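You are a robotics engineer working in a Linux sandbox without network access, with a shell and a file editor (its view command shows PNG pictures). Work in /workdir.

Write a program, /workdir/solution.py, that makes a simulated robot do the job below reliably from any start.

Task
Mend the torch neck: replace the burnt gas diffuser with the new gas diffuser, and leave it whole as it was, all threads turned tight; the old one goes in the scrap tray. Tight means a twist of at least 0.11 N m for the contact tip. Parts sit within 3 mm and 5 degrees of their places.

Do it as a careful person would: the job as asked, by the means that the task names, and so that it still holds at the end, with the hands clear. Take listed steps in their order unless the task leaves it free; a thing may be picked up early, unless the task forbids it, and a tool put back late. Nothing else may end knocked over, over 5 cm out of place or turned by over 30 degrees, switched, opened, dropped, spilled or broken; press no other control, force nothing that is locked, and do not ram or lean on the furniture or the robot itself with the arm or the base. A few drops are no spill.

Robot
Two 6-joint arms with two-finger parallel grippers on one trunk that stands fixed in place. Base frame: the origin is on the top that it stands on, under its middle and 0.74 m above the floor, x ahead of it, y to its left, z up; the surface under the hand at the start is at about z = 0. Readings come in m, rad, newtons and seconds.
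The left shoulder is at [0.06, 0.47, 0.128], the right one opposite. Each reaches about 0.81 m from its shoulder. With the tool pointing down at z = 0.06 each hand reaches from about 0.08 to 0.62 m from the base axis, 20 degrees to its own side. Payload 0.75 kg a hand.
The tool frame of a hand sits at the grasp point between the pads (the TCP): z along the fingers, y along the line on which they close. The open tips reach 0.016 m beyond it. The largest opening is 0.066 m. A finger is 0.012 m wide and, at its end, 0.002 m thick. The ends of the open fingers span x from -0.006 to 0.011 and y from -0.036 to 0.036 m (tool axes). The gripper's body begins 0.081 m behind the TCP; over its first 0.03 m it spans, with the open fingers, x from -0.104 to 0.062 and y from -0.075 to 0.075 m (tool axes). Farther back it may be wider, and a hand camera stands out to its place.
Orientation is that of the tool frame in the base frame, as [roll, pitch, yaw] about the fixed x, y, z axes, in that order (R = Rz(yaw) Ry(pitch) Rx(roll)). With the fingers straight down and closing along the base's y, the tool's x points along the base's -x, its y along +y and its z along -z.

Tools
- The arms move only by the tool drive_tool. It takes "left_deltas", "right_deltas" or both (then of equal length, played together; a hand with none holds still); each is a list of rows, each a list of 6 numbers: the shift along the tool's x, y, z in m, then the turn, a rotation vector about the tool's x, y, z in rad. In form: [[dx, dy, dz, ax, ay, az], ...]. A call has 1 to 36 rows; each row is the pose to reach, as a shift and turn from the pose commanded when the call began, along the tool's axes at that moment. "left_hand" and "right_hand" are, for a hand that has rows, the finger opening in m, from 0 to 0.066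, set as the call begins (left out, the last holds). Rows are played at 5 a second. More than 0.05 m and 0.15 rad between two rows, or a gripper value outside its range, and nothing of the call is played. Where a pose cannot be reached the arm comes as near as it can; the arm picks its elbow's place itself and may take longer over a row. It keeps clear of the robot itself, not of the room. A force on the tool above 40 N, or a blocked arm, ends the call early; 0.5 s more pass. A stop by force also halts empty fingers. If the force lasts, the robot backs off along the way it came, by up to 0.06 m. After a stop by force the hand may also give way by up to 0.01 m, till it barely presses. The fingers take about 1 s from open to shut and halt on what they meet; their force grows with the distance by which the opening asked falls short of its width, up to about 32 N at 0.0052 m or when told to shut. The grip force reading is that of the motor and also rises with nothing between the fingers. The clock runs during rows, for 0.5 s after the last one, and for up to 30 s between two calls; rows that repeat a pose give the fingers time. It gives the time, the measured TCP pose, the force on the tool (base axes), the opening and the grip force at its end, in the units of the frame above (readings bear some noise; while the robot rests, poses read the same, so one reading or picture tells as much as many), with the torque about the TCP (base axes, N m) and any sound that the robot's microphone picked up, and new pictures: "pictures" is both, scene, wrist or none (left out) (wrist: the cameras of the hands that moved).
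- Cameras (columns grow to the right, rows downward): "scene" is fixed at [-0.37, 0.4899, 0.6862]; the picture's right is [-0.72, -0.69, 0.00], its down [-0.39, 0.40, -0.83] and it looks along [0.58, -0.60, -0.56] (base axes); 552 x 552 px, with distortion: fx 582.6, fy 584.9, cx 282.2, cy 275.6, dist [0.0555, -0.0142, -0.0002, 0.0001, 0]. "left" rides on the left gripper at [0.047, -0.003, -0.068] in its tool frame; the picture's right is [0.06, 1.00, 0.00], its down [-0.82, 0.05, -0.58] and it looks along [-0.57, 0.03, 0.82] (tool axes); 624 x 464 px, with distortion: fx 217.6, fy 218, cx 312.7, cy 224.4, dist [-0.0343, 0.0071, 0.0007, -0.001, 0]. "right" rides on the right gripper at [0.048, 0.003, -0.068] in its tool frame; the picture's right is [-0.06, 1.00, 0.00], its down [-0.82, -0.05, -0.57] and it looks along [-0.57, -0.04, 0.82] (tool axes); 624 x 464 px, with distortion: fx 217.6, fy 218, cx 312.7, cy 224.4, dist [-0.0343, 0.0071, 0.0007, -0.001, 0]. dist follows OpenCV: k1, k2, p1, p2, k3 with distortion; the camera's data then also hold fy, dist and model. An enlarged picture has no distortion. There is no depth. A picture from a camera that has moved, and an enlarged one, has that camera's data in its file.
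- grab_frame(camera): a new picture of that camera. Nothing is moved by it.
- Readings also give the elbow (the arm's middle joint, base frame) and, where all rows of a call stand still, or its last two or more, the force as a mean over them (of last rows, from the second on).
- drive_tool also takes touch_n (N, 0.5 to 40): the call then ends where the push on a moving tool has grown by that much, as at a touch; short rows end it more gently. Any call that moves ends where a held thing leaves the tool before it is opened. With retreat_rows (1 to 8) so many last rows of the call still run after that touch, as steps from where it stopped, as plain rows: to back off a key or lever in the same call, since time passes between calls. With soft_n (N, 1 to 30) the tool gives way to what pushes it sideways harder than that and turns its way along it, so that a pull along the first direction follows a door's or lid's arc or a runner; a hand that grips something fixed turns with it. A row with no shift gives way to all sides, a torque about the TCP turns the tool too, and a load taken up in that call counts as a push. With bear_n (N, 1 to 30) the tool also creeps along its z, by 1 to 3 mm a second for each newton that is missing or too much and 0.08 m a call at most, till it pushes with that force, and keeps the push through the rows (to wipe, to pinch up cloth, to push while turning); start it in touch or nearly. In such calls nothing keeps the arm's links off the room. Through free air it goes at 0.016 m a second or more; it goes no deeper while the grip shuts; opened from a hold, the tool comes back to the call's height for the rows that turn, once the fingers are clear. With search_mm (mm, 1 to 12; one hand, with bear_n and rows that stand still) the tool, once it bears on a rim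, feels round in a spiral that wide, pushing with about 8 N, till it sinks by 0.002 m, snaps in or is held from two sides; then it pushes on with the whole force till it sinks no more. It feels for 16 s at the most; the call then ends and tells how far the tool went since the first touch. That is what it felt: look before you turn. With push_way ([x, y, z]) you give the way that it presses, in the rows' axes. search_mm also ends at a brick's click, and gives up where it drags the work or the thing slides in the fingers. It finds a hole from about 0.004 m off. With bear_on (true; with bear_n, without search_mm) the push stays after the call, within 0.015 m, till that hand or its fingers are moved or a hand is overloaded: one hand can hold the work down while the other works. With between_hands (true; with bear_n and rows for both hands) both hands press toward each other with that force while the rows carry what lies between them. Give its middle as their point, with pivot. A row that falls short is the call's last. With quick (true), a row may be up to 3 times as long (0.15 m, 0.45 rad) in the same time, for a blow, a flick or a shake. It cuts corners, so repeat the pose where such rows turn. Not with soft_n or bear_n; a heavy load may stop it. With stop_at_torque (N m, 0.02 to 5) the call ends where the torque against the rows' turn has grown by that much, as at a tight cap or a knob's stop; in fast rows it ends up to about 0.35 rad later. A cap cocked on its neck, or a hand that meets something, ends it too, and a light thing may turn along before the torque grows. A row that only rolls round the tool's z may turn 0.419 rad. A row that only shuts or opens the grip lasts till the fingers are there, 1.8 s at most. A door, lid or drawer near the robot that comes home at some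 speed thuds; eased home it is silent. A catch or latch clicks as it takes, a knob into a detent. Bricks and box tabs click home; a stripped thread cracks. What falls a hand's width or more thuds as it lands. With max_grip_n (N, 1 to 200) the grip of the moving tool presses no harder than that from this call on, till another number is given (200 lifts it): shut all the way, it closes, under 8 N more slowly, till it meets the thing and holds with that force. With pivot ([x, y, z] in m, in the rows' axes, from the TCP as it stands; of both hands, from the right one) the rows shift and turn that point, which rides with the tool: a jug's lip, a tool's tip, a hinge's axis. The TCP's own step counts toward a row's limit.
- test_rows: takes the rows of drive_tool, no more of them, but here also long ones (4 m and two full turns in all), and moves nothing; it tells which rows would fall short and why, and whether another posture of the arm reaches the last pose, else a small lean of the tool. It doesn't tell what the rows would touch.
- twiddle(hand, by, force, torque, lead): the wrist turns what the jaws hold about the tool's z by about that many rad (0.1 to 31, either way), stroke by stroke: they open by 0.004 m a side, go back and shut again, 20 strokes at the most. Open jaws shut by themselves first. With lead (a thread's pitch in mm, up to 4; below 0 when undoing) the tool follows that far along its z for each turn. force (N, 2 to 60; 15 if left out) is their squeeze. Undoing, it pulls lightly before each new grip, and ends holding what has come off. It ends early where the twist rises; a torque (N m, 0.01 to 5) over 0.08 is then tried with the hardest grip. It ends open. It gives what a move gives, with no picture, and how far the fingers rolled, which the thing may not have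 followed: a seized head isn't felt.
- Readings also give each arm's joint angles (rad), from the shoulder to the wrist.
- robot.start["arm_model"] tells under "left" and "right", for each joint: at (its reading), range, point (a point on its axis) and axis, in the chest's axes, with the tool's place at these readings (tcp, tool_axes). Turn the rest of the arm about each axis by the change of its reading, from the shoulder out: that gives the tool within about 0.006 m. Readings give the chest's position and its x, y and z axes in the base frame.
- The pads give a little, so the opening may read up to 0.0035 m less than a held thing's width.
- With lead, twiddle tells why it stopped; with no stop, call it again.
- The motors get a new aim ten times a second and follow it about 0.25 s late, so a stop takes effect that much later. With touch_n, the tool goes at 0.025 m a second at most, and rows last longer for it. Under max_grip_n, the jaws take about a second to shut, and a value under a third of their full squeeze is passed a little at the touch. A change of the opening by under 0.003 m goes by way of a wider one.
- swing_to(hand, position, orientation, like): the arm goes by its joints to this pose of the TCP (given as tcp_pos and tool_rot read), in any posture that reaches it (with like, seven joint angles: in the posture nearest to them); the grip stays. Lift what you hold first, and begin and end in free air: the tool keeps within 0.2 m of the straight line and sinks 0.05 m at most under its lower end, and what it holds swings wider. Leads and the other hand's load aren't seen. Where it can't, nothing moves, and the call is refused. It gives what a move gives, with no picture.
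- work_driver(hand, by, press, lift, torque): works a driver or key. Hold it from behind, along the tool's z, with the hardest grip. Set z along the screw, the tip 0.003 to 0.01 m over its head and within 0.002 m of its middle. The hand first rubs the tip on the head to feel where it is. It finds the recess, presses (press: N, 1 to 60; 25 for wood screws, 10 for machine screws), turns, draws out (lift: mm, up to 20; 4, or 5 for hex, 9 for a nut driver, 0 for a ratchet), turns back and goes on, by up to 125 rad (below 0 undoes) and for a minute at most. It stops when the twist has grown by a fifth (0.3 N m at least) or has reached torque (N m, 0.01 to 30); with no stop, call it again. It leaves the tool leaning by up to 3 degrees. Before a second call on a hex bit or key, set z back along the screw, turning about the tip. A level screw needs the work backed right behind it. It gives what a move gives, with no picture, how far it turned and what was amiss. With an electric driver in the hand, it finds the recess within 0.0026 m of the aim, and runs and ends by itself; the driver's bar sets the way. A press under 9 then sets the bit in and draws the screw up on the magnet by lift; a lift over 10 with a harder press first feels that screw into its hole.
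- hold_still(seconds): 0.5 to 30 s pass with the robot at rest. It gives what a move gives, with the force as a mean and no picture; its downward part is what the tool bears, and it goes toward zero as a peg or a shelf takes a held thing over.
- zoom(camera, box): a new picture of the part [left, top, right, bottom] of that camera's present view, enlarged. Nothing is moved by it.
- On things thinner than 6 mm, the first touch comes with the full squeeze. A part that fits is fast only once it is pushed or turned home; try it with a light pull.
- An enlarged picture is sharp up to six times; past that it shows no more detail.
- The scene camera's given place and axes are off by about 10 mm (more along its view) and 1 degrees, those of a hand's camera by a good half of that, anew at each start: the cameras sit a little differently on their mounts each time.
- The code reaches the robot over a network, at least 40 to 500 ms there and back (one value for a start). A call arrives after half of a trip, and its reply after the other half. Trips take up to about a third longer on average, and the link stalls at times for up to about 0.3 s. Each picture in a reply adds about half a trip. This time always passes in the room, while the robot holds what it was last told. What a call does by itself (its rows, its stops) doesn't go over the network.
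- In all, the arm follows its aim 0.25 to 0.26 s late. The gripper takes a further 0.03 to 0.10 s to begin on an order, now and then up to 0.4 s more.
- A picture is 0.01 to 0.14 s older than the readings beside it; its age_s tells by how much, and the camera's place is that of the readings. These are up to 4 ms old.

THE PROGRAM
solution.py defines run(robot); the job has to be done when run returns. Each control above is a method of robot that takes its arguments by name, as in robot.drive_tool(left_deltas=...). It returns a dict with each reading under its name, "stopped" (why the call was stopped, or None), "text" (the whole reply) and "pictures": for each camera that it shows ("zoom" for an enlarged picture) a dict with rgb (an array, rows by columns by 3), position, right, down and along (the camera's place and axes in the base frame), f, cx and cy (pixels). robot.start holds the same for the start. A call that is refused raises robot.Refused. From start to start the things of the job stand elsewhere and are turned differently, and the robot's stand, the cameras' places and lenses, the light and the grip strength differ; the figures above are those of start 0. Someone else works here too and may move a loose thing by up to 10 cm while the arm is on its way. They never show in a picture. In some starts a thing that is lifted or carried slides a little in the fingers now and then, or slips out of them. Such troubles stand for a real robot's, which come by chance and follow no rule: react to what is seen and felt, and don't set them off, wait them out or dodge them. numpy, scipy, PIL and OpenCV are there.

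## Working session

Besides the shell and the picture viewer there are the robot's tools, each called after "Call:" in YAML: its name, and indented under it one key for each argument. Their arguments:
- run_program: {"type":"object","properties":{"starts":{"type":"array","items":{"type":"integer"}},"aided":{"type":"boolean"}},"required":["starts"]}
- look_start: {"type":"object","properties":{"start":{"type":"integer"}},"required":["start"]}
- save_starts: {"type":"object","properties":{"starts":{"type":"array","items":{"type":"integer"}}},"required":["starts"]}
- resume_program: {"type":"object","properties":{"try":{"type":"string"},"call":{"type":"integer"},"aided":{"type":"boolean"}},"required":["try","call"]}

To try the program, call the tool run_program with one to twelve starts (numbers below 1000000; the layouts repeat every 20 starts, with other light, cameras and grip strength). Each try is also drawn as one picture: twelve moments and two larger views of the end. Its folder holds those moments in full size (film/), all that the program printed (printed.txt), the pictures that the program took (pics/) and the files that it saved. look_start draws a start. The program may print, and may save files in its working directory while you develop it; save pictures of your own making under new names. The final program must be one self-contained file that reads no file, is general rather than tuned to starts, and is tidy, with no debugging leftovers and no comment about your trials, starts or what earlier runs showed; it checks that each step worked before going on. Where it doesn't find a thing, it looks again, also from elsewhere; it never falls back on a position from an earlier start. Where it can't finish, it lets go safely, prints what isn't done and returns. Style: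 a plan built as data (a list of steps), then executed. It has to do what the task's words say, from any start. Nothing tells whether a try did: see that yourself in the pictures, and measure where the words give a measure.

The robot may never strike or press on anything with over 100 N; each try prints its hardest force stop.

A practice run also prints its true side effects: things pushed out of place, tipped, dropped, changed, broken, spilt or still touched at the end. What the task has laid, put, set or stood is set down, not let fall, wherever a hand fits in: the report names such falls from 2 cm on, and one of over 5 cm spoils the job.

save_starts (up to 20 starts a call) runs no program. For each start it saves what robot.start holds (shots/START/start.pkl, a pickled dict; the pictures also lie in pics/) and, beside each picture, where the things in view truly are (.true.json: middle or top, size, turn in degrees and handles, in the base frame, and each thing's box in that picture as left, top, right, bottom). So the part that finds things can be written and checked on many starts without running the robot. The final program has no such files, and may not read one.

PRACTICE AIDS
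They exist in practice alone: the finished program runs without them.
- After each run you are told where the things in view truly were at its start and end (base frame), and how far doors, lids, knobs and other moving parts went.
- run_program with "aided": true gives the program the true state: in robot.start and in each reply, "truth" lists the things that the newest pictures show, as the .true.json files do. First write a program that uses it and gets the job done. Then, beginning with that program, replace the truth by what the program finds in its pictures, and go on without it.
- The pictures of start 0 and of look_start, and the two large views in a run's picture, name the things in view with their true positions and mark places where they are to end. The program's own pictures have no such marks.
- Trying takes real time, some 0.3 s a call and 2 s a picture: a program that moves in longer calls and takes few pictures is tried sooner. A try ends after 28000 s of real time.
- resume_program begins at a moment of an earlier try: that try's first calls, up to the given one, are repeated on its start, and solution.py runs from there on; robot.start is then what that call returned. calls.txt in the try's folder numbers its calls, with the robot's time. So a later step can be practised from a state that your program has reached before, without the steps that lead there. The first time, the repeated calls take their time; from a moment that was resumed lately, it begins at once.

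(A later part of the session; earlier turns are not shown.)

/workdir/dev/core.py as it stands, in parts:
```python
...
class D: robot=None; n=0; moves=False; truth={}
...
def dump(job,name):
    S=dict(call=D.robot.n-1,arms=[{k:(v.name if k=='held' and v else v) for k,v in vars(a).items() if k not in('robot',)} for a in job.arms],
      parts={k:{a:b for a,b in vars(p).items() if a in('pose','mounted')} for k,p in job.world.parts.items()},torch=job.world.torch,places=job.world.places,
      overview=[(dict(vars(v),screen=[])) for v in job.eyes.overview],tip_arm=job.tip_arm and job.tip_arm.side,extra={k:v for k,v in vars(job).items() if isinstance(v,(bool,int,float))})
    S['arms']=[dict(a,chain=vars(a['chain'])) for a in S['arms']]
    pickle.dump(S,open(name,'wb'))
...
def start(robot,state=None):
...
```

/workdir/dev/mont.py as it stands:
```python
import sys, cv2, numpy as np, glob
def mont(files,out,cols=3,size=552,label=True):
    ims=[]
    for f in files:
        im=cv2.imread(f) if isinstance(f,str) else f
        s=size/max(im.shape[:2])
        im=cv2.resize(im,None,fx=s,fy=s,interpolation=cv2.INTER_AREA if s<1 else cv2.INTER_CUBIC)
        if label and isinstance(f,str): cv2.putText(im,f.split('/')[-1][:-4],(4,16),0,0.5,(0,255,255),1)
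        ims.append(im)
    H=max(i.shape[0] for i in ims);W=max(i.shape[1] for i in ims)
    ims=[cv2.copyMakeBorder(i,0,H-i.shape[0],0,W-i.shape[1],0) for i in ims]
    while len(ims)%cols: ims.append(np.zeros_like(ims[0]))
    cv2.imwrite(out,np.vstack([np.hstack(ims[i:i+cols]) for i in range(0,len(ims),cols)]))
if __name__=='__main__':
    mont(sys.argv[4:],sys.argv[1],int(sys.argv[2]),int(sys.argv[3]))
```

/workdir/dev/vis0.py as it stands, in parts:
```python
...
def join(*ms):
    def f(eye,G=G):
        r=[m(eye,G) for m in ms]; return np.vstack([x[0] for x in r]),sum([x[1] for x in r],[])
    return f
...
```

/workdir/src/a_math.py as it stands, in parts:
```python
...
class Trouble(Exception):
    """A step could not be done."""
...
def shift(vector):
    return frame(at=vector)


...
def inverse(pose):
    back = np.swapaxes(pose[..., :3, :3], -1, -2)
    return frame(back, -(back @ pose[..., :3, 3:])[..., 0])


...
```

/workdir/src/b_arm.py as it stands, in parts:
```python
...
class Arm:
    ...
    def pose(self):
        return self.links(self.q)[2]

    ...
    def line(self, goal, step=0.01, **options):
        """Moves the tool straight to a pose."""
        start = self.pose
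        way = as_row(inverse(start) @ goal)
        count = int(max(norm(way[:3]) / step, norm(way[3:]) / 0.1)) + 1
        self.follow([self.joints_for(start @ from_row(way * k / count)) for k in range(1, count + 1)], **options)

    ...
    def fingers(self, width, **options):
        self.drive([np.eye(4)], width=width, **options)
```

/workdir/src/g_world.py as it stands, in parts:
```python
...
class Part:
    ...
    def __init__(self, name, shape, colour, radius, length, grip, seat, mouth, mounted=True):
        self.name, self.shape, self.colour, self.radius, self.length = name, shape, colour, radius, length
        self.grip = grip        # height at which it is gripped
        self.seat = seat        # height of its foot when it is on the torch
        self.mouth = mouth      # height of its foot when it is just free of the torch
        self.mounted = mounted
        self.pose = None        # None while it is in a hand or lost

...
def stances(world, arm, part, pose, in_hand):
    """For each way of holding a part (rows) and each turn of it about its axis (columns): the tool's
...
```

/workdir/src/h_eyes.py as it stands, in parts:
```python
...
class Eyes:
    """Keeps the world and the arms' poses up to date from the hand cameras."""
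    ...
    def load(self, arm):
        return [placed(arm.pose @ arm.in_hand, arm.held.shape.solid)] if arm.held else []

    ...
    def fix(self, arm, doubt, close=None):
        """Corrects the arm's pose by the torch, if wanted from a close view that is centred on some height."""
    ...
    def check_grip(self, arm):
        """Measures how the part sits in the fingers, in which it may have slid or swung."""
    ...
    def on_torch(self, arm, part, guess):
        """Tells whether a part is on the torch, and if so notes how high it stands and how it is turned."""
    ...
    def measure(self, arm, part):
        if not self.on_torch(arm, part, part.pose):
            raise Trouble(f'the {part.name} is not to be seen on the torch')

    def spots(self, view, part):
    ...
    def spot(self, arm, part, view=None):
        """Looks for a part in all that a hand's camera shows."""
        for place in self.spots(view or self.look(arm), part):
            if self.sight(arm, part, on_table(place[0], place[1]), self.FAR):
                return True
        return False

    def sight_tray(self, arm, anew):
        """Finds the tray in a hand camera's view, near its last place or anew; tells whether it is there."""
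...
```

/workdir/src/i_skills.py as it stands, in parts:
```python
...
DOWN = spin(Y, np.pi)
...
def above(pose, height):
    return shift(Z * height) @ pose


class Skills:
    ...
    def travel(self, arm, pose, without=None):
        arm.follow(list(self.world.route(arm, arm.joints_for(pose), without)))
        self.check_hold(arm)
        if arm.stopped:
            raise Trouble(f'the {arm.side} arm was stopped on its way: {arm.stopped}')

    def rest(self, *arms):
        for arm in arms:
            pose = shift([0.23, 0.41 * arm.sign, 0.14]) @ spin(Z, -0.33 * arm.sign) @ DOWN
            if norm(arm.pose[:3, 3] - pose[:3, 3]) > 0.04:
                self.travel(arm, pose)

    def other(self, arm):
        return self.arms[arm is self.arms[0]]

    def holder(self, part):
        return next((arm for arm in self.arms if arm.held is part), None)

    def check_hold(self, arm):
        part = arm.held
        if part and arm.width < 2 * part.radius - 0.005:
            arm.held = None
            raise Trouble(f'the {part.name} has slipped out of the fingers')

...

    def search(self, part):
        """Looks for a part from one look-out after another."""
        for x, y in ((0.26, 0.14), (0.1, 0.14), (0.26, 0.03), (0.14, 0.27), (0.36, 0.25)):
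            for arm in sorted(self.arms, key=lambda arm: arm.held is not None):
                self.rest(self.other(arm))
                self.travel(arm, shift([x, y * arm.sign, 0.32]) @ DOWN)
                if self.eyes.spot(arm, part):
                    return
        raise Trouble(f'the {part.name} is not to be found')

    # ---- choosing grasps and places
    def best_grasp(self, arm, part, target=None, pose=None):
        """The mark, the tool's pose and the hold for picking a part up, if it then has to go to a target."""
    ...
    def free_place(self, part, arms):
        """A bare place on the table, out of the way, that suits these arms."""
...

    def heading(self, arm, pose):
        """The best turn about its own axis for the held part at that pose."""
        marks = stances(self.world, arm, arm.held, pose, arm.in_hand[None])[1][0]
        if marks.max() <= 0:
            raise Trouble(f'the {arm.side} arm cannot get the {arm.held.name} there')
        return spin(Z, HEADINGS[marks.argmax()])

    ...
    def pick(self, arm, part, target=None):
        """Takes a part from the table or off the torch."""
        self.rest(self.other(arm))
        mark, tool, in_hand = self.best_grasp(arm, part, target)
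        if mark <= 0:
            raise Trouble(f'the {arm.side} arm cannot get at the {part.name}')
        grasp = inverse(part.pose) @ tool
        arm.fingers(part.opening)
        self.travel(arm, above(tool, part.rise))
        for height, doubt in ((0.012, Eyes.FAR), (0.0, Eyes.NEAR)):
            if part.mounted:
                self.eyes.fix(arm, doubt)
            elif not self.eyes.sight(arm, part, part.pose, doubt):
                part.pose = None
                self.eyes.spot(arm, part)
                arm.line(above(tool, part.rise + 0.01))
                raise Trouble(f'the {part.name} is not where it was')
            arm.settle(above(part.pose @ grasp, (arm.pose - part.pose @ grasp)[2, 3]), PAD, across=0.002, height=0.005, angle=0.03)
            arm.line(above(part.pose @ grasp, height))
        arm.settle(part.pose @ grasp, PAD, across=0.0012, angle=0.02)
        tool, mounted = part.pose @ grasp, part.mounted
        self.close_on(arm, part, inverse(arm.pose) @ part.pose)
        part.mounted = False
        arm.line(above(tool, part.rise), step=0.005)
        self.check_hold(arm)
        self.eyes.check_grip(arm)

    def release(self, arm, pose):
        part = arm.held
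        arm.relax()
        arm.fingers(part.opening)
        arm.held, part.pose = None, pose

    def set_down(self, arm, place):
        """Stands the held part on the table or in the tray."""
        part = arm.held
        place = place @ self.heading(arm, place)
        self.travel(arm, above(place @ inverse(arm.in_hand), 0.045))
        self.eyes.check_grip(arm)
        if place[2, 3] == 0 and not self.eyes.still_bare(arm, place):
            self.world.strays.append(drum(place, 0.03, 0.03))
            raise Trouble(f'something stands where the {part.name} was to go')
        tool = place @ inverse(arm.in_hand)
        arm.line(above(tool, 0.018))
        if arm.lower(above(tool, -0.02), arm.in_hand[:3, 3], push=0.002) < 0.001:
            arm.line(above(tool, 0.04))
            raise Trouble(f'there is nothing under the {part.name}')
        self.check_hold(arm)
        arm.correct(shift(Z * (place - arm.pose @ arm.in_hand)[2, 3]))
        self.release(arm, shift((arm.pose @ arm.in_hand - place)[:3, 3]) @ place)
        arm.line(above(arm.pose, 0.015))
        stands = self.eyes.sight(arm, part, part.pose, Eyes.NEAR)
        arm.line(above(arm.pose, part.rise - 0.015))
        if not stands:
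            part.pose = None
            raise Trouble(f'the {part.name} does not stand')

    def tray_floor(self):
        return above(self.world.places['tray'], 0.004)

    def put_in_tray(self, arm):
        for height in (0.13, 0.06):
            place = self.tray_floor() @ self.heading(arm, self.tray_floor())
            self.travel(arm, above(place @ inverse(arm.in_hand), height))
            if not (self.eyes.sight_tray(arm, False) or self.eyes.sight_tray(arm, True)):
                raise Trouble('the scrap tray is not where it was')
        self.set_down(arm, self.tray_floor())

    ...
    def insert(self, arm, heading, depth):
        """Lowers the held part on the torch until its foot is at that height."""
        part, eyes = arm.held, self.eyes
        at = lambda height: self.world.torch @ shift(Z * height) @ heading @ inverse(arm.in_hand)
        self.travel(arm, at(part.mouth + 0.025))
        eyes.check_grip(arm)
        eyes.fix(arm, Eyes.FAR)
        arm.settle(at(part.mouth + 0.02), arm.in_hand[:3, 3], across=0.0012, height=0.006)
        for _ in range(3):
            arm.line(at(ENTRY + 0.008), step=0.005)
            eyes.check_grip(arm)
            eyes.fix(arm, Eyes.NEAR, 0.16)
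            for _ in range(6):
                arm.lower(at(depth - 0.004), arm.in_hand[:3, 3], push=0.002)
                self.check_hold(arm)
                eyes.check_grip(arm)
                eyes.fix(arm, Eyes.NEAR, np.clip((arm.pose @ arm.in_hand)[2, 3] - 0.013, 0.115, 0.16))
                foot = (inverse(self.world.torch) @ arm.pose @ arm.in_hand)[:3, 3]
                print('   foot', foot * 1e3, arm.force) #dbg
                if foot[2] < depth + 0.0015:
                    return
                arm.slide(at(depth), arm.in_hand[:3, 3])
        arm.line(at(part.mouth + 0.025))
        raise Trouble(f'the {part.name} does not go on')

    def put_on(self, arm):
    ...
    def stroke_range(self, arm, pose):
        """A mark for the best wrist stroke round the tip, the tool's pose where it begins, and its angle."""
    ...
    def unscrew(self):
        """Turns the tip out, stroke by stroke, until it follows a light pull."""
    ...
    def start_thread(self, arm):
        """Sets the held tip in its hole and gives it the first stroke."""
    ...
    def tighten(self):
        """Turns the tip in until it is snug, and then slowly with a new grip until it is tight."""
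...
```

```bash
cd /workdir; cat dev/lib.py dev/pw.py dev/plan20.py dev/o.py dev/m.py; cat solution.py; ls runs | tail -5; ls runs/038*
```

```text
import numpy as np, pickle, os, cv2
from scipy.spatial.transform import Rotation as Rot
np.set_printoptions(precision=4, suppress=True, linewidth=200)
def rpy(r): return Rot.from_euler('xyz', r).as_matrix()
def rv(v): return Rot.from_rotvec(v).as_matrix()
def lg(R): return Rot.from_matrix(R).as_rotvec()
SH={'left':np.array([0.06,0.47,0.128]),'right':np.array([0.06,-0.47,0.128])}
def orient(az, tilt=0., roll=0.):
    u=np.array([np.cos(az),np.sin(az),0]); Z=np.array([0,0,1.])
    z=np.sin(tilt)*u-np.cos(tilt)*Z; x=-np.cos(tilt)*u-np.sin(tilt)*Z
    return np.c_[x,np.cross(z,x),z]@rv([0,0,roll])
def azim(h,p): d=np.array(p)-SH[h]; return np.arctan2(d[1],d[0])
class Log:
    def __init__(s,robot):
        s.r=robot; s.n=0; s.start=robot.start; s.Refused=robot.Refused
        os.makedirs('log',exist_ok=True); s.save('start',{},robot.start)
    def save(s,name,kw,r):
        r=dict(r)
        r['pictures']={c:{k:(cv2.imencode('.jpg',v[:,:,::-1],[1,97])[1] if k=='rgb' else v) for k,v in p.items()} for c,p in (r.get('pictures') or {}).items()}
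        with open('log/all.pkl','ab') as f: pickle.dump((s.n,name,kw,r),f)
        s.n+=1
    def __getattr__(s,name):
        def f(**kw):
            r=getattr(s.r,name)(**kw); s.save(name,kw,r); return r
        return f
def load(run):
    out=[]
    with open(f'{run}/log/all.pkl','rb') as f:
        while True:
            try: e=pickle.load(f)
            except EOFError: break
            for p in e[3]['pictures'].values(): p['rgb']=cv2.imdecode(p['rgb'],1)[:,:,::-1].copy()
            out.append(e)
    return out
def project(p,X):
    d=np.atleast_2d(X)-p['position']; x=d@p['right']/(d@p['along']); y=d@p['down']/(d@p['along'])
    if 'dist' in p:
        k1,k2,p1,p2,k3=p['dist']; r2=x*x+y*y; k=1+k1*r2+k2*r2**2
        x,y=x*k+2*p1*x*y+p2*(r2+2*x*x), y*k+p1*(r2+2*y*y)+2*p2*x*y
    return np.c_[p['cx']+p['f']*x,p['cy']+p.get('fy',p['f'])*y]
class Bot:
    def __init__(s,robot):
        s.r=Log(robot); s.last=dict(robot.start)
    def pose(s,h): return np.array(s.last[h+'_tcp_pos']), rpy(s.last[h+'_tool_rot'])
    def upd(s,r): s.last.update(r); return r
    def show(s,h,tag=''):
        l=s.last; print(tag,h,'t',l['t'],'p',l[h+'_tcp_pos'],'rot',l[h+'_tool_rot'],'F',l[h+'_wrist_force'],'M',l[h+'_moment'],'w',l[h+'_width'],l[h+'_finger_force'],'q',l[h+'_joint angles'],'stop',l['stopped'])
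    def rel(s,h,dp,dr=(0,0,0),step=0.02,hold=0,n=None,**kw):
        p,R=s.pose(h); dp=R.T@np.array(dp,float); dr=R.T@np.array(dr,float)
        n=n or max(1,int(np.ceil(max(np.linalg.norm(dp)/step,np.linalg.norm(dr)/0.12))))
        n=min(n,36-hold)
        rows=[[float(x) for x in np.r_[dp,dr]*min(1,(i+1)/n)] for i in range(n+hold)]
        return s.upd(s.r.drive_tool(**{h+'_deltas':rows},**kw))
    def go(s,h,p1,R1,it=1,**kw):
        for i in range(it):
            p,R=s.pose(h); r=s.rel(h,np.array(p1)-p,lg(R1@R.T),**kw)
            p,R=s.pose(h); print('   go err mm',(p-p1)*1e3,'deg',np.degrees(lg(R@R1.T)),r['stopped'])
        return r
    def grip(s,h,w,n=2,**kw):
        return s.upd(s.r.drive_tool(**{h+'_deltas':[[0.]*6]*n,h+'_hand':w},**kw))
    def frame(s,c): return s.r.grab_frame(camera=c)['pictures'][c]
    def zoom(s,c,uv,half):
        W,H=(552,552) if c=='scene' else (624,464)
        hy=half*H/W
        u=np.clip(uv[0],half,W-half); v=np.clip(uv[1],hy,H-hy)
        return s.r.zoom(camera=c,box=[int(round(x)) for x in (u-half,v-hy,u+half,v+hy)])['pictures']['zoom']
def truth(r,name):
    for t in r['truth']:
        if t['name']==name and 'centre' in t: return t
from core import *
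TT=pickle.load(open('/workdir/dev/truths.pkl','rb'))
class Fake:
    def __init__(s,i): s.start=pickle.load(open(f'/workdir/shots/{i}/start.pkl','rb'))
def make(i):
    r=Fake(i); A=[Arm(r,h) for h in ('left','right')]; W=World(A); T=TT[i]; P=lambda n:on_table(*np.array(T[n]['centre'][:2]),np.radians(T[n]['yaw']))
    W.torch=on_table(*np.array(T['gas shroud']['centre'][:2])); W.places={'tray':P('scrap tray'),'leaflet':P('leaflet'),'block':P('tip block')}
    for p in W.parts.values(): p.pose=W.seat(p)
    W.parts['new diffuser'].pose=P('gas diffuser')
    for a in A: a.q=a.chain.solve(shift([0.22,0.4*np.sign(a.chain.shoulder[1]),0.22])@spin(Y,np.pi))
    return W,A
if __name__=='__main__':
  for i in range(20):
    W,A=make(i); t=time.time(); out=f'{i:2d} '
    for a in A:
        q=a.joints_for(shift(W.torch[:3,3]+Z*np.array([[0.194],[0.215]]))@frame(orient(azim(a.side,W.torch[:3,3])))); out+=f'| {a.side[0]} tip {a.chain.ease(q).min():.2f} '
        p=W.parts['shroud']; H=np.array([hold(p,t) for t in TILTS]); m=stances(W,a,p,p.pose,H,0.095)[1].max(1); out+=f'sh {m.max():.1f}@{np.degrees(TILTS[m.argmax()]):.0f} '
        for k in ('shroud','tip'): W.parts[k].pose=None
        b=W.parts['burnt diffuser']; H=np.array([hold(b,t) for t in TILTS]); m1=stances(W,a,b,b.pose,H,0.04)[1].max(1); m2=stances(W,a,b,W.places['tray']@shift(Z*0.004),H,0.05)[1].max(1)
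        p=W.parts['new diffuser']; m3=stances(W,a,p,p.pose,H,0.04)[1].max(1)
        for nm,m in (('old',m1),('tray',np.minimum(m1,m2)),('get',m3),('new',np.minimum(m1,m3))): out+=f'{nm} {m.max():.1f}@{np.degrees(TILTS[m.argmax()]):.0f} ' if m.max()>0 else f'{nm} - '
        for k in ('shroud','tip'): W.parts[k].pose=W.seat(W.parts[k])
    print(out)
  print(time.time()-t)
  ims=[]
  for i in (0,11):
    v=View(Fake(i).start['pictures']['scene']); im=picture(v); g=np.random.default_rng(0).uniform([-.3,-.1,0],[.1,.1,.7],(400000,3)); g=g[abs(World.TRUNK(g))<0.001]
    for u in v.pixels(g): cv2.circle(im,tuple(u.astype(int)),0,(0,255,255),-1)
    ims.append(im)
  mont(ims,'a.png',2,450)
from pw import *
for i in range(20):
    r=Fake(i); J=Skills(r); W0,A=make(i); W=J.world; W.torch,W.places=W0.torch,W0.places
    for k,p in W.parts.items(): p.pose=W0.parts[k].pose
    for a in J.arms: a.q=a.joints_for(shift([0.23,0.41*a.sign,0.14])@spin(Z,-0.33*a.sign)@DOWN)
    P=W.parts; out=f'{i:2d} T{(W.torch[:2,3]*100).round(0)} N{(P["new diffuser"].pose[:2,3]*100).round(0)} Y{(W.places["tray"][:2,3]*100).round(0)}'.ljust(42)
    def g(a,p,t=None):
        m,tool,h=J.best_grasp(a,P[p],t); return f'{m:.2f}@{np.degrees(np.arctan2(-h[0,2],-h[2,2])):3.0f} ' if m>0 else '   -     '
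    o={a:g(a,'shroud') for a in J.arms}; P['shroud'].pose=None; P['shroud'].mounted=False
    for a in J.arms: m,_,st=J.stroke_range(a,P['tip'].pose); o[a]+=f'tip {m:5.2f}/{st:.0f} '
    for a in J.arms: out+='|'+o[a]+g(a,'burnt diffuser')+g(a,'burnt diffuser',J.tray_floor())+g(a,'new diffuser',W.seat(P['new diffuser']))
    print(out)
import sys,glob,cv2
sys.path.insert(0,'/workdir/dev')
from mont import mont
run=glob.glob(f'/workdir/runs/{sys.argv[1]}*')[0]; cols,size=int(sys.argv[2]),int(sys.argv[3]); sel=sys.argv[4:]
fs=sorted(glob.glob(run+'/ov/*.jpg'),key=lambda f:int(f.split('_')[-1][:-4]))
def ok(c): return not sel or any((int(s.split('-')[0])<=c<=int(s.split('-')[1])) if '-' in s else c==int(s) for s in sel)
mont([cv2.imread(f) for f in fs if ok(int(f.split('/')[-1].split('_')[0]))],'/workdir/dev/a.png',cols,size)
import sys,glob
from core import *
run=glob.glob(f'/workdir/runs/{sys.argv[1]}*')[0]; h=sys.argv[2]; a,b=int(sys.argv[3]),int(sys.argv[4])
with open(run+'/log/all.pkl','rb') as f:
    n0=None
    while True:
        try: n,name,kw,r=pickle.load(f)
        except EOFError: break
        if a<=n<=b and h+'_deltas' in kw:
            print(n,len(kw[h+'_deltas']),'d',np.round(np.array(kw[h+'_deltas'][-1])*1e3,1),'p',np.array(r[h+'_tcp_pos'])*1e3,'F',r[h+'_wrist_force'],'Mz',r[h+'_moment'][2],'w',r[h+'_width'],r[h+'_finger_force'],r['stopped'] or '',r['text'][r['text'].find('heard'):][:80] if 'heard' in r['text'] else '')
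import sys; sys.path.insert(0,'/workdir/dev')
from core import *
def run(robot):
    J=start(robot,'/workdir/runs/038_start2/s14.pkl' if robot.start['t']>300 else '/workdir/runs/021_start2/s1.pkl'); W=J.world; P=W.parts; L,R=J.arms; E=J.eyes
    L.take(robot.start); L.aim=L.q.copy(); L.note_lead(np.zeros(6)); sh=P['shroud']; L.held=None; sh.mounted=True; sh.pose=W.seat(sh)
    L.relax(); L.fingers(sh.opening); home=L.pose
    def height():
        v=E.look(L,apply(W.torch,Z*0.135),0.03); g=W.seat(sh)
        f=Fit([v],stand_shape()+neck_shape(),W.torch,L.pose,np.repeat(Eyes.NEAR,3),[placed(g,sh.shape.solid)]); g=f.pose@shift(Z*0.132)
        h=Fit([v],sh.shape,g,g,[0.0005,0.0005,0.004,0.005,0.005,0]); return (inverse(f.pose)@h.pose)[:3,3]*1e3,round(f.support,2),round(h.support,2)
    print(height())
    for n in (1,2,3,5,8,12):
        L.line(home); L.fingers(0.0,max_grip_n=n); L.drive([np.eye(4)]*5); w=L.width; b=L.pose[2,3]
        L.line(above(home,0.008),step=0.002); print(n,'squeeze',L.squeeze,w,'rose',round((L.pose[2,3]-b)*1e3,1),L.stopped)
        L.fingers(sh.opening); print('    ',height())
036_start2
037_start2
038_start2
039_start2
040_start2
calls.txt
film
film.png
log
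ov
pics
printed.txt
s13.pkl
s14.pkl
solution.py
```

View /workdir/start0/pics/000_scene.png

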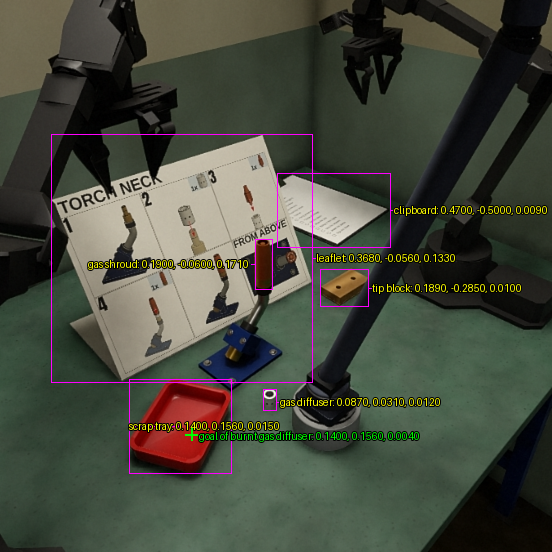

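```bash
cd /workdir; cat > src/j_plan.py <<'EOF'


# ---------------------------------------------------------------- the job

class Job(Skills):
    """The steps of the job. Each goes on from the state that things are in, so it can be tried again."""
    EASY = 0.25     # a grasp with a lower mark is used only where there is no other

    def free_arms(self):
        return [arm for arm in self.arms if arm.held is None]

    def view_torch(self, part):
        """Brings a hand to where its camera shows the part's seat, and gives that arm."""
        self.rest(*self.arms)
        seat = self.world.seat(part)
        (_, tool, _), arm = max(((self.best_grasp(arm, part, pose=seat), arm) for arm in self.free_arms() or self.arms),
                                key=lambda option: option[0][0])
        if arm.held is None:
            arm.fingers(0.05)
        self.travel(arm, above(tool, 0.06))
        self.eyes.fix(arm, Eyes.FAR)
        return arm

    def find(self, part):
        """Makes sure that it is known where a part is."""
        if self.holder(part):
            self.check_hold(self.holder(part))
        elif part.pose is None:
            if not (part.near_torch and self.eyes.on_torch(self.view_torch(part), part, self.world.seat(part))):
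                self.search(part)

    def take(self, part, target=None):
        """Gives the arm that holds the part; it is picked up by the arm that gets it to the target best."""
        self.find(part)
        if not self.holder(part):
            self.rest(*self.arms)
            mark, arm = max(((self.best_grasp(arm, part, target)[0], arm) for arm in self.free_arms()), key=lambda o: o[0])
            if target is not None and mark < 0.12:
                return self.take(part)
            self.pick(arm, part, target)
        return self.holder(part)

    def fetch(self, part, target):
        """Gives an arm that holds the part so that it gets to the target, if need be by way of the table."""
        arm = self.take(part, target)
        if self.marks(arm, target).max() <= 0:
            self.set_down(arm, self.free_place(part, self.free_arms() + [arm]))
            arm = self.take(part, target)
        return arm

    def is_home(self, part):
        return part.mounted and part.pose[2, 3] < part.seat + 0.0018

    def is_scrapped(self, part):
        return part.pose is not None and not part.mounted and part.pose[2, 3] > 0.002

    # ---- steps

    def stand_aside(self, part):
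        self.find(part)
        if part.mounted or self.holder(part):
            arm = self.take(part)
            self.set_down(arm, self.free_place(part, [arm]))

    def share_work(self, tip, new):
        """One arm is to work the tip and keep it, while the other changes the diffuser."""
        self.rest(*self.arms)
        self.tip_arm = max(self.arms[::-1], key=lambda arm: round(self.stroke_range(arm, tip.pose)[0], 2))
        self.bring_near(new, self.EASY)

    def bring_near(self, part, least):
        """Lets the tip's arm hand a part over by way of the table if the other arm cannot get at it."""
        self.find(part)
        helper, seat = self.other(self.tip_arm), self.world.seat(part)
        if self.tip_arm.held is part or (part.pose is not None and self.best_grasp(helper, part, seat)[0] < least):
            if self.tip_arm.held not in (None, part):
                self.start_thread(self.tip_arm)
            if self.tip_arm.held is None:
                self.pick(self.tip_arm, part)
            self.set_down(self.tip_arm, self.free_place(part, self.arms))

    def take_tip_out(self, tip):
        self.find(tip)
        if tip.mounted:
            self.unscrew()

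    def take_off(self, part):
        """Takes a part off the torch, straight to the scrap tray if the free arm reaches that."""
        self.find(part)
        if part.mounted or self.holder(part):
            tray = self.tray_floor() if 'tray' in self.world.places else None
            arm = self.take(part, tray)
            if tray is not None and self.marks(arm, tray).max() > 0.1:
                self.put_in_tray(arm)
            else:
                self.set_down(arm, self.free_place(part, self.arms))

    def change_in(self, part, tip):
        self.bring_near(part, 0.05)
        self.take_tip_out(tip)
        self.mount(part)

    def mount(self, part):
        self.find(part)
        if not self.is_home(part):
            self.put_on(self.fetch(part, self.world.seat(part)))
        if not self.is_home(part):
            raise Trouble(f'the {part.name} is not home')

    def screw_in(self, tip):
        self.find(tip)
        if self.holder(tip):
            self.start_thread(self.holder(tip))
        if not tip.mounted:
            raise Trouble('the tip lies on the table')
        self.tighten()
        if not self.is_home(tip):
            self.unscrew()
            raise Trouble('the tip binds before it is home')

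    def scrap(self, part):
        self.find(part)
        if not self.is_scrapped(part):
            if 'tray' not in self.world.places:
                self.search_tray()
            self.put_in_tray(self.fetch(part, self.tray_floor()))

    def clear_hands(self):
        self.rest(*self.arms)

    def let_go(self):
        """Sets down what the hands hold and takes them out of the way, as far as that can be done."""
        for arm in self.arms:
            for move in (lambda: arm.held and self.set_down(arm, self.free_place(arm.held, [arm])), lambda: self.rest(arm)):
                attempt(move, arm.robot, 2)


PLAN = [
    ('look the table over', Job.survey),
    ('take the shroud off and stand it aside', Job.stand_aside, 'shroud'),
    ('get the new diffuser within reach', Job.share_work, 'tip', 'new diffuser'),
    ('unscrew the contact tip', Job.take_tip_out, 'tip'),
    ('take the burnt diffuser off', Job.take_off, 'burnt diffuser'),
    ('put the new diffuser on', Job.change_in, 'new diffuser', 'tip'),
    ('screw the contact tip in tight', Job.screw_in, 'tip'),
    ('put the shroud on', Job.mount, 'shroud'),
    ('see the burnt diffuser into the scrap tray', Job.scrap, 'burnt diffuser'),
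    ('take the hands clear', Job.clear_hands),
]


def attempt(action, robot, tries):
    """Tries something until it works, so many times at the most; tells whether it has."""
    for _ in range(tries):
        try:
            action()
            return True
        except (Trouble, robot.Refused) as trouble:
            print('  trouble:', trouble)
    return False


def run(robot):
    job = Job(robot)
    for index, (words, step, *names) in enumerate(PLAN):
        print(words)
        if not attempt(lambda: step(job, *map(job.world.parts.get, names)), robot, 6):
            job.let_go()
            print('Not done:', '; '.join(entry[0] for entry in PLAN[index:]))
            return
    print('Done: the torch neck is whole with its new diffuser, and the burnt one is in the scrap tray.')
EOF
python - <<'EOF'
import re
p='/workdir/src/i_skills.py'; s=open(p).read()
s=s.replace('''    def heading(self, arm, pose):
        """The best turn about its own axis for the held part at that pose."""
        marks = stances(self.world, arm, arm.held, pose, arm.in_hand[None])[1][0]
''','''    def marks(self, arm, pose):
        """How well the held part gets to that pose, for each turn about its own axis."""
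        return stances(self.world, arm, arm.held, pose, arm.in_hand[None])[1][0]

    def heading(self, arm, pose):
        marks = self.marks(arm, pose)
''')
s=s.replace('''    def search(self, part):
        """Looks for a part from one look-out after another."""
        for x, y in ((0.26, 0.14), (0.1, 0.14), (0.26, 0.03), (0.14, 0.27), (0.36, 0.25)):
            for arm in sorted(self.arms, key=lambda arm: arm.held is not None):
                self.rest(self.other(arm))
                self.travel(arm, shift([x, y * arm.sign, 0.32]) @ DOWN)
                if self.eyes.spot(arm, part):
                    return
        raise Trouble(f'the {part.name} is not to be found')
''','''    def look_outs(self):
        """Takes the hands to one look-out after another, and gives the arm each time."""
        for x, y in ((0.26, 0.14), (0.1, 0.14), (0.26, 0.03), (0.14, 0.27), (0.36, 0.25)):
            for arm in sorted(self.arms, key=lambda arm: arm.held is not None):
                self.rest(self.other(arm))
                self.travel(arm, shift([x, y * arm.sign, 0.32]) @ DOWN)
                yield arm

    def search(self, part):
        if not any(self.eyes.spot(arm, part) for arm in self.look_outs()):
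            raise Trouble(f'the {part.name} is not to be found')

    def search_tray(self):
        if not any(self.eyes.sight_tray(arm, True) for arm in self.look_outs()):
            raise Trouble('the scrap tray is not to be found')
''')
s=s.replace('''            if not (self.eyes.sight_tray(arm, False) or self.eyes.sight_tray(arm, True)):
                raise''','''            if not (self.eyes.sight_tray(arm, False) or self.eyes.sight_tray(arm, True)):
                del self.world.places['tray']
                raise''')
s=s.replace('''        part.mounted = False
        arm.line(above(tool, part.rise), step=0.005)''','''        part.mounted, part.near_torch = False, mounted
        arm.line(above(tool, part.rise), step=0.005)''')
s=s.replace('''        self.release(arm, shift((arm.pose @ arm.in_hand - place)[:3, 3]) @ place)
''','''        self.release(arm, shift((arm.pose @ arm.in_hand - place)[:3, 3]) @ place)
        part.near_torch = False
''')
s=s.replace('''        self.travel(arm, at(part.mouth + 0.025))
        eyes.check_grip(arm)''','''        self.rest(self.other(arm))
        self.travel(arm, at(part.mouth + 0.025))
        part.near_torch = True
        eyes.check_grip(arm)''')
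s=s.replace('''        self.rest(self.other(arm))
        self.insert(arm, inverse(seat)''','''        self.rest(self.other(arm))
        self.insert(arm, inverse(seat)''')
open(p,'w').write(s)
p='/workdir/src/g_world.py'; s=open(p).read()
s=s.replace('''        self.mounted = mounted
''','''        self.mounted = self.near_torch = mounted
''')
open(p,'w').write(s)
p='/workdir/src/h_eyes.py'; s=open(p).read()
s=s.replace('''        if not self.on_torch(arm, part, part.pose):
            raise''','''        if not self.on_torch(arm, part, part.pose):
            part.pose, part.mounted = None, False
            raise''')
open(p,'w').write(s)
p='/workdir/dev/core.py'; s=open(p).read()
s=s.replace("if a in('pose','mounted')}","if a in('pose','mounted','near_torch')}")
s+='''
def dev_run(robot,state=None,first=0,last=99):
    job=start(robot,state); t0=time.process_time()
    for index,(words,step,*names) in enumerate(PLAN):
        if not first<=index<=last: continue
        dump(job,f'p{index}.pkl'); print(f'== {index} {words} (call {D.robot.n-1}, cpu {time.process_time()-t0:.0f})')
        if not attempt(lambda: step(job,*map(job.world.parts.get,names)),robot,6):
            job.let_go(); print('NOT DONE',words); return
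    print('DONE',D.robot.n,f'cpu {time.process_time()-t0:.0f}')
'''
open(p,'w').write(s)
EOF
cat > solution.py <<'EOF'
import sys; sys.path.insert(0,'/workdir/dev')
from core import dev_run
def run(robot): dev_run(robot)
EOF
cd dev; python -c "import core"
```

```text
(no output)
```

Call:
run_program:
  starts: [0]
  aided: true

```text
start 0: the program ran to its end; ended at 178 s after 77 calls; force stops 7, the hardest at 40 N; side effects: tn tip is still touched; picture: runs/041_start0/film.png
truly, at the start (base frame, m): gas diffuser middle [0.087, 0.031, 0.012], turned 157.0 degrees; contact tip middle [0.19, -0.06, 0.187], turned -90.0 degrees; gas shroud middle [0.19, -0.06, 0.171], turned -90.0 degrees; scrap tray top [0.14, 0.156, 0.004], turned -63.0 degrees; leaflet middle [0.368, -0.056, 0.133], turned -95.0 degrees; scrap tray middle [0.14, 0.156, 0.015], turned -63.0 degrees; clipboard middle [0.47, -0.5, 0.009], turned -86.0 degrees; tip block middle [0.189, -0.285, 0.01], turned -92.0 degrees
truly, at the end (base frame, m): gas diffuser middle [0.087, 0.031, 0.012], turned 157.0 degrees; contact tip middle [0.19, -0.06, 0.188], turned 133.0 degrees; gas shroud middle [0.076, -0.22, 0.039], turned -133.0 degrees; burnt gas diffuser middle [0.19, -0.06, 0.162], turned -90.0 degrees; scrap tray top [0.14, 0.156, 0.004], turned -63.0 degrees; leaflet middle [0.368, -0.056, 0.133], turned -95.0 degrees; tip block middle [0.189, -0.285, 0.01], turned -92.0 degrees; scrap tray middle [0.14, 0.156, 0.015], turned -63.0 degrees
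 x 14.1 -0.9 7.5 2.8 1.1 -2.7
  [16] torch  sup 0.80/279 x 5.0 -4.4 -5.1 1.0 2.3 0.8
  [16] torch  sup 0.93/74 x -1.1 -16.2 3.2 0.5 0.4 -3.7
  [17] sight new diffuser l sup 0.82/97 x -2.3 5.7 -1.9 0.7 0.5 -0.0
== 1 take the shroud off and stand it aside (call 21, cpu 3)
  [26] fix l sup 0.84/337 x -3.8 9.1 4.7 -0.7 0.4 0.6
  [30] fix l sup 0.80/166 x -2.6 1.0 2.3 -0.2 0.3 0.1
  [37] grip l sup 0.88/128 x 2.5 0.1 -11.6 -0.3 0.2 -0.0
  [39] grip l sup 0.86/127 x -0.2 -0.2 -0.7 -0.1 -0.1 -0.0
   foreign 0 86
  [51] sight shroud l sup 0.81/155 x 0.1 1.0 0.1 0.2 -0.3 0.0
== 2 get the new diffuser within reach (call 52, cpu 5)
== 3 unscrew the contact tip (call 54, cpu 5)
  [59] fix r sup 0.75/649 x 4.3 -11.9 4.0 -1.5 -2.0 0.0
  [60] on torch tip r sup 0.84/106 x 0.0 0.2 -0.2 0.1 -0.0 0.0
  [62] fix r sup 0.83/294 x -0.8 0.4 -0.4 0.5 0.7 0.1
  [64] fix r sup 0.83/290 x -0.5 -0.4 0.3 0.1 0.0 0.2
   pulled [-0.303  0.019  1.4  ] 0.0128 None
  trouble: the tip has slipped out of the fingers
  trouble: the right arm was stopped on its way: stopped in row 4 (right hand): the force on the tool passed its limit at 40 N (the readings are from after the stop); the commanded pose is now the measured one
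  trouble: the right arm was stopped on its way: stopped in row 3 (right hand): the force on the tool passed its limit at 40 N (the readings are from after the stop); the commanded pose is now the measured one
  trouble: the right arm was stopped on its way: stopped in row 4 (right hand): the force on the tool passed its limit at 40 N (the readings are from after the stop); the commanded pose is now the measured one
  trouble: the right arm was stopped on its way: stopped in row 3 (right hand): the force on the tool passed its limit at 40 N (the readings are from after the stop); the commanded pose is now the measured one
  trouble: the right arm was stopped on its way: stopped in row 4 (right hand): the force on the tool passed its limit at 40 N (the readings are from after the stop); the commanded pose is now the measured one
  trouble: the right arm was stopped on its way: stopped in row 3 (right hand): the force on the tool passed its limit at 40 N (the readings are from after the stop); the commanded pose is now the measured one
  trouble: the right arm was stopped on its way: stopped in row 4 (right hand): the force on the tool passed its limit at 40 N (the readings are from after the stop); the commanded pose is now the measured one
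NOT DONE unscrew the contact tip
```

```bash
cd /workdir/dev; python m.py 041 left 28 52 | cut -c1-200; python m.py 041 right 62 77 | cut -c1-200
```

```text
28 2 d [-0.8  1.6  0.1 -0.5 -0.6  3. ] p [195.3 -45.5 269.9] F [-3.1, 12.3, -5.7] Mz 0.06 w 0.0452 0.1  
29 10 d [ 62.8   4.7  60.6 -13.2  16.3  -0.3] p [197.4 -42.4 188.7] F [2.2, -2.7, 6.3] Mz 0.15 w 0.0452 0.1  
31 2 d [-5.9 -1.  -0.6  2.7 -4.8 -2.3] p [197.1 -44.  187.2] F [-3.1, 15.1, -4.0] Mz -0.11 w 0.0452 0.0  
32 3 d [10.3  1.2 10.7 -1.2  4.1 -1. ] p [197.4 -46.8 179.1] F [-1.0, -2.7, 6.5] Mz 0.1 w 0.0452 0.1  
33 2 d [ 1.3  0.8  0.7 -1.4  2.6 -1.8] p [197.8 -46.6 177.9] F [-0.8, -3.2, 6.2] Mz 0.1 w 0.0452 0.0  
34 2 d [ 1.5  1.   0.1 -4.5  7.  -2.9] p [198.  -45.6 176. ] F [0.4, -1.2, 5.0] Mz -0.14 w 0.0452 0.2  
35 1 d [0. 0. 0. 0. 0. 0.] p [197.8 -45.1 175. ] F [0.3, 0.6, 2.4] Mz -0.13 w 0.0261 31.7  
36 21 d [-75.9  -3.5 -82.7  19.1 -25.5   2.7] p [198.4 -47.  265.8] F [-0.6, 4.5, -9.9] Mz -0.04 w 0.0261 32.1  heard: pop
38 32 d [  67.5 -174.3  194.   524.2    4.1  536.1] p [  85.3 -205.2   96.9] F [-2.6, 22.7, -0.6] Mz -0.1 w 0.0261 31.6  
41 4 d [ 21.5   0.   20.2  -1.1   3.2 -12.1] p [  85.2 -207.9   74.1] F [1.6, -4.7, 3.7] Mz -0.17 w 0.0261 32.0  
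42 2 d [-18.4  -1.2 -18.7  -9.4 -39.5  10.8] p [  85.1 -207.    69.4] F [3.6, -24.9, -4.3] Mz -0.11 w 0.0261 31.9  
43 2 d [20.  -0.2 15.9  7.8 35.6 -8.2] p [  84.1 -206.1   67.1] F [0.8, -8.7, 1.8] Mz -0.16 w 0.0261 31.8  
44 2 d [ 6.8  1.   5.7 -3.3 12.8 -6.5] p [  85.  -205.3   64.1] F [0.8, -4.6, 2.9] Mz -0.09 w 0.0261 32.1  
45 2 d [ 2.4 -0.3  3.   1.6 -1.5  3.8] p [  85.4 -205.6   61.2] F [1.4, -1.0, 3.0] Mz -0.12 w 0.0261 31.8  
46 2 d [ 2.2 -0.5  2.6  3.7 -1.8  3. ] p [  84.9 -206.1   61. ] F [1.7, -3.4, 5.7] Mz -0.12 w 0.0261 32.2  
47 2 d [ 1.6  0.7  1.4 -0.7 -0.1 -0.7] p [  85.  -206.6   61.1] F [1.6, -4.9, 6.3] Mz -0.12 w 0.0261 32.2  
48 2 d [-17.4   0.1 -13.7  -9.4 -28.2   8.1] p [  85.1 -206.8   61.1] F [0.6, -4.4, -1.9] Mz 0.0 w 0.0261 32.0  
49 1 d [0. 0. 0. 0. 0. 0.] p [  85.  -206.8   61.2] F [0.7, -5.3, -1.0] Mz -0.09 w 0.0452 0.1  
50 3 d [-24.1  -0.5 -21.3  -3.7 -25.8   6.4] p [  85.1 -207.    76.9] F [0.4, -2.7, -7.6] Mz 0.11 w 0.0452 0.2  
52 10 d [-57.5  -1.5 -57.2  -0.2   1.5   2.2] p [  85.9 -207.9  158. ] F [1.1, 2.2, -8.9] Mz 0.07 w 0.0452 0.0  
63 4 d [-2.4  1.8 39.8 46.   4.6  1.2] p [180.9 -54.4 206.7] F [0.5, 4.5, 6.3] Mz -0.01 w 0.0325 0.2  
65 3 d [ -1.9  -2.8  -3.3 -32.2  14.2   3.9] p [180.7 -55.1 195.5] F [5.6, 18.8, 5.8] Mz 0.0 w 0.0325 0.1  
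66 2 d [-0.9  0.2  0.1 -0.4 -2.4  4.6] p [181.4 -55.6 195.7] F [5.2, 18.1, 5.6] Mz 0.04 w 0.0325 0.0  
67 1 d [0. 0. 0. 0. 0. 0.] p [181.7 -55.3 195.6] F [4.2, 14.1, 1.2] Mz 0.01 w 0.0128 32.3  
68 14 d [   0.     0.    -1.8   -0.     0.  2094.4] p [183.3 -55.4 196.4] F [5.8, 17.4, 1.7] Mz 0.01 w 0.0128 32.5  
69 2 d [ 2.1 -2.4 -8.2 11.2 10.1  0.4] p [183.  -55.4 197.8] F [-2.4, -9.5, -22.2] Mz -0.07 w 0.0128 32.2  
70 8 d [  1.7  -1.4 -13.1 -24.9 -22.2   0.8] p [181.8 -56.1 219.1] F [-6.6, -15.6, -16.0] Mz -0.03 w 0.0081 32.4  
71 36 d [ -63.7  279.7  -13.3   29.9   44.8 2029.2] p [181.6 -56.5 220. ] F [-4.1, -12.4, -11.7] Mz -0.1 w 0.0078 32.1 stopped in row 4 (right hand): the force on the tool passed its limit at 40 N (th
72 36 d [ -43.3  282.6  -21.7   27.8   67.6 1985.1] p [181.7 -57.  220.4] F [-3.2, -11.3, -11.3] Mz -0.01 w 0.0078 31.5 stopped in row 3 (right hand): the force on the tool passed its limit at 40 N (t
73 36 d [ -26.7  283.6  -27.8   25.    87.3 1947.6] p [181.9 -57.3 220.8] F [-4.0, -11.0, -11.6] Mz -0.09 w 0.0075 32.4 stopped in row 4 (right hand): the force on the tool passed its limit at 40 N (t
74 36 d [  -9.8  289.5  -31.2   22.5  108.8 1965.2] p [181.9 -57.4 220.9] F [-4.5, -11.0, -10.9] Mz -0.06 w 0.0075 32.3 stopped in row 3 (right hand): the force on the tool passed its limit at 40 N (t
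75 36 d [   3.2  289.   -35.1   21.3  120.1 1935.6] p [182.  -57.7 221.2] F [-4.1, -9.5, -10.8] Mz -0.1 w 0.0075 32.0 stopped in row 4 (right hand): the force on the tool passed its limit at 40 N (the
76 36 d [  19.7  287.2  -40.1   26.2  136.6 1897. ] p [182.1 -58.  221.2] F [-3.8, -7.8, -8.2] Mz -0.07 w 0.0078 31.8 stopped in row 3 (right hand): the force on the tool passed its limit at 40 N (the
77 36 d [  33.5  290.1  -42.8   35.2  154.7 1919. ] p [182.4 -58.2 221.5] F [-4.4, -9.8, -10.6] Mz -0.14 w 0.0078 32.5 stopped in row 4 (right hand): the force on the tool passed its limit at 40 N (th
```

View /workdir/runs/041_start0/film.png

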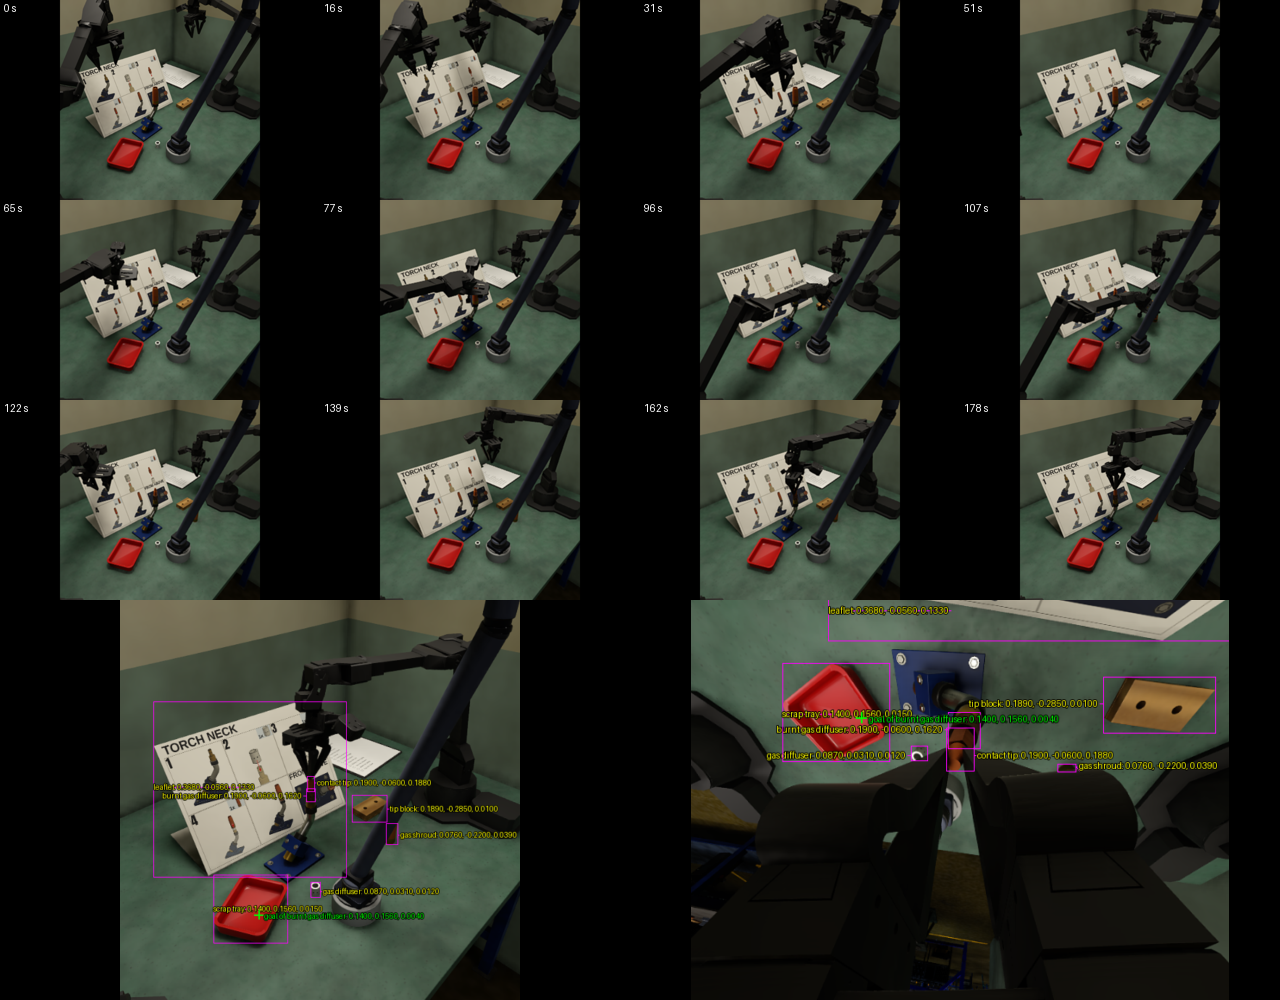

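```bash
cd /workdir; python - <<'EOF'
import pickle,glob,re
for run in sorted(glob.glob('runs/0[2-4]*')):
    try: f=open(run+'/log/all.pkl','rb')
    except: continue
    out=[]; g=0
    while True:
        try: n,name,kw,r=pickle.load(f)
        except EOFError: break
        t=r.get('text','')
        g=max(g,r.get('left_finger_force',0),r.get('right_finger_force',0))
        if 'heard' in t: out.append((n,t[t.find('heard'):].split('\n')[0][:40]))
    print(run,g,out)
EOF
python - <<'EOF'
import pickle
f=open('/workdir/runs/041_start0/log/all.pkl','rb')
while True:
    n,name,kw,r=pickle.load(f)
    if n==36: print(r.keys()); print(r['text']); break
EOF
```

```text
runs/020_start1 27.5 [(32, 'heard: pop')]
runs/021_start2 20.7 [(32, 'heard: pop')]
runs/022_start2 20.4 []
runs/023_start2 21.0 []
runs/024_start2 0.2 []
runs/025_start2 20.8 []
runs/026_start2 20.3 []
runs/027_start2 20.8 []
runs/028_start2 20.9 []
runs/029_start2 20.9 []
runs/030_start2 20.7 []
runs/031_start2 0.1 []
runs/032_start2 20.6 []
runs/033_start2 20.8 []
runs/034_start2 21.0 []
runs/035_start2 20.3 []
runs/036_start2 20.6 []
runs/037_start2 20.7 []
runs/038_start2 20.9 [(329, 'heard: snap')]
runs/039_start2 20.2 []
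runs/040_start2 19.5 [(59, 'heard: pop')]
runs/041_start0 32.5 [(36, 'heard: pop')]
dict_keys(['stopped', 'text', 't', 'left_tcp_pos', 'left_tool_rot', 'left_wrist_force', 'left_moment', 'left_width', 'left_finger_force', 'left_joint angles', 'left_elbow', 'right_tcp_pos', 'right_tool_rot', 'right_wrist_force', 'right_moment', 'right_width', 'right_finger_force', 'right_joint angles', 'right_elbow', "left joints allow a turn about the tool's z of", 'chest position', 'chest axes', 'heard', 'truth', 'pictures'])
t: 87.5
left_tcp_pos: [0.1984, -0.047, 0.2658]
left_tool_rot: [-3.107, 0.724, 2.124]
left_wrist_force: [-0.6, 4.5, -9.9]
left_moment: [-0.28, -0.1, -0.04]
left_width: 0.0261
left_finger_force: 32.1
left_joint angles: [1.386, 0.164, 0.0, 1.403, -0.267, 0.894, 0.449]
left_elbow: [0.0802, 0.364, 0.4139]
right_tcp_pos: [0.2161, -0.4123, 0.1413]
right_tool_rot: [-3.14, 0.013, -2.855]
right_wrist_force: [1.2, 0.6, -0.6]
right_moment: [0.01, 0.06, -0.01]
right_width: 0.0505
right_finger_force: 0.2
right_joint angles: [0.356, -0.63, 0.0, 2.417, -0.002, 1.344, 0.07]
right_elbow: [-0.061, -0.5151, 0.4051]
left joints allow a turn about the tool's z of: [3.491, -2.618]
chest position: [0.0001, 0.0001, 0.128]
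chest axes: [[1.0, 0.0, 0.0], [0.0, 1.0, 0.0], [0.0, 0.0, 1.0]]
heard: pop
```

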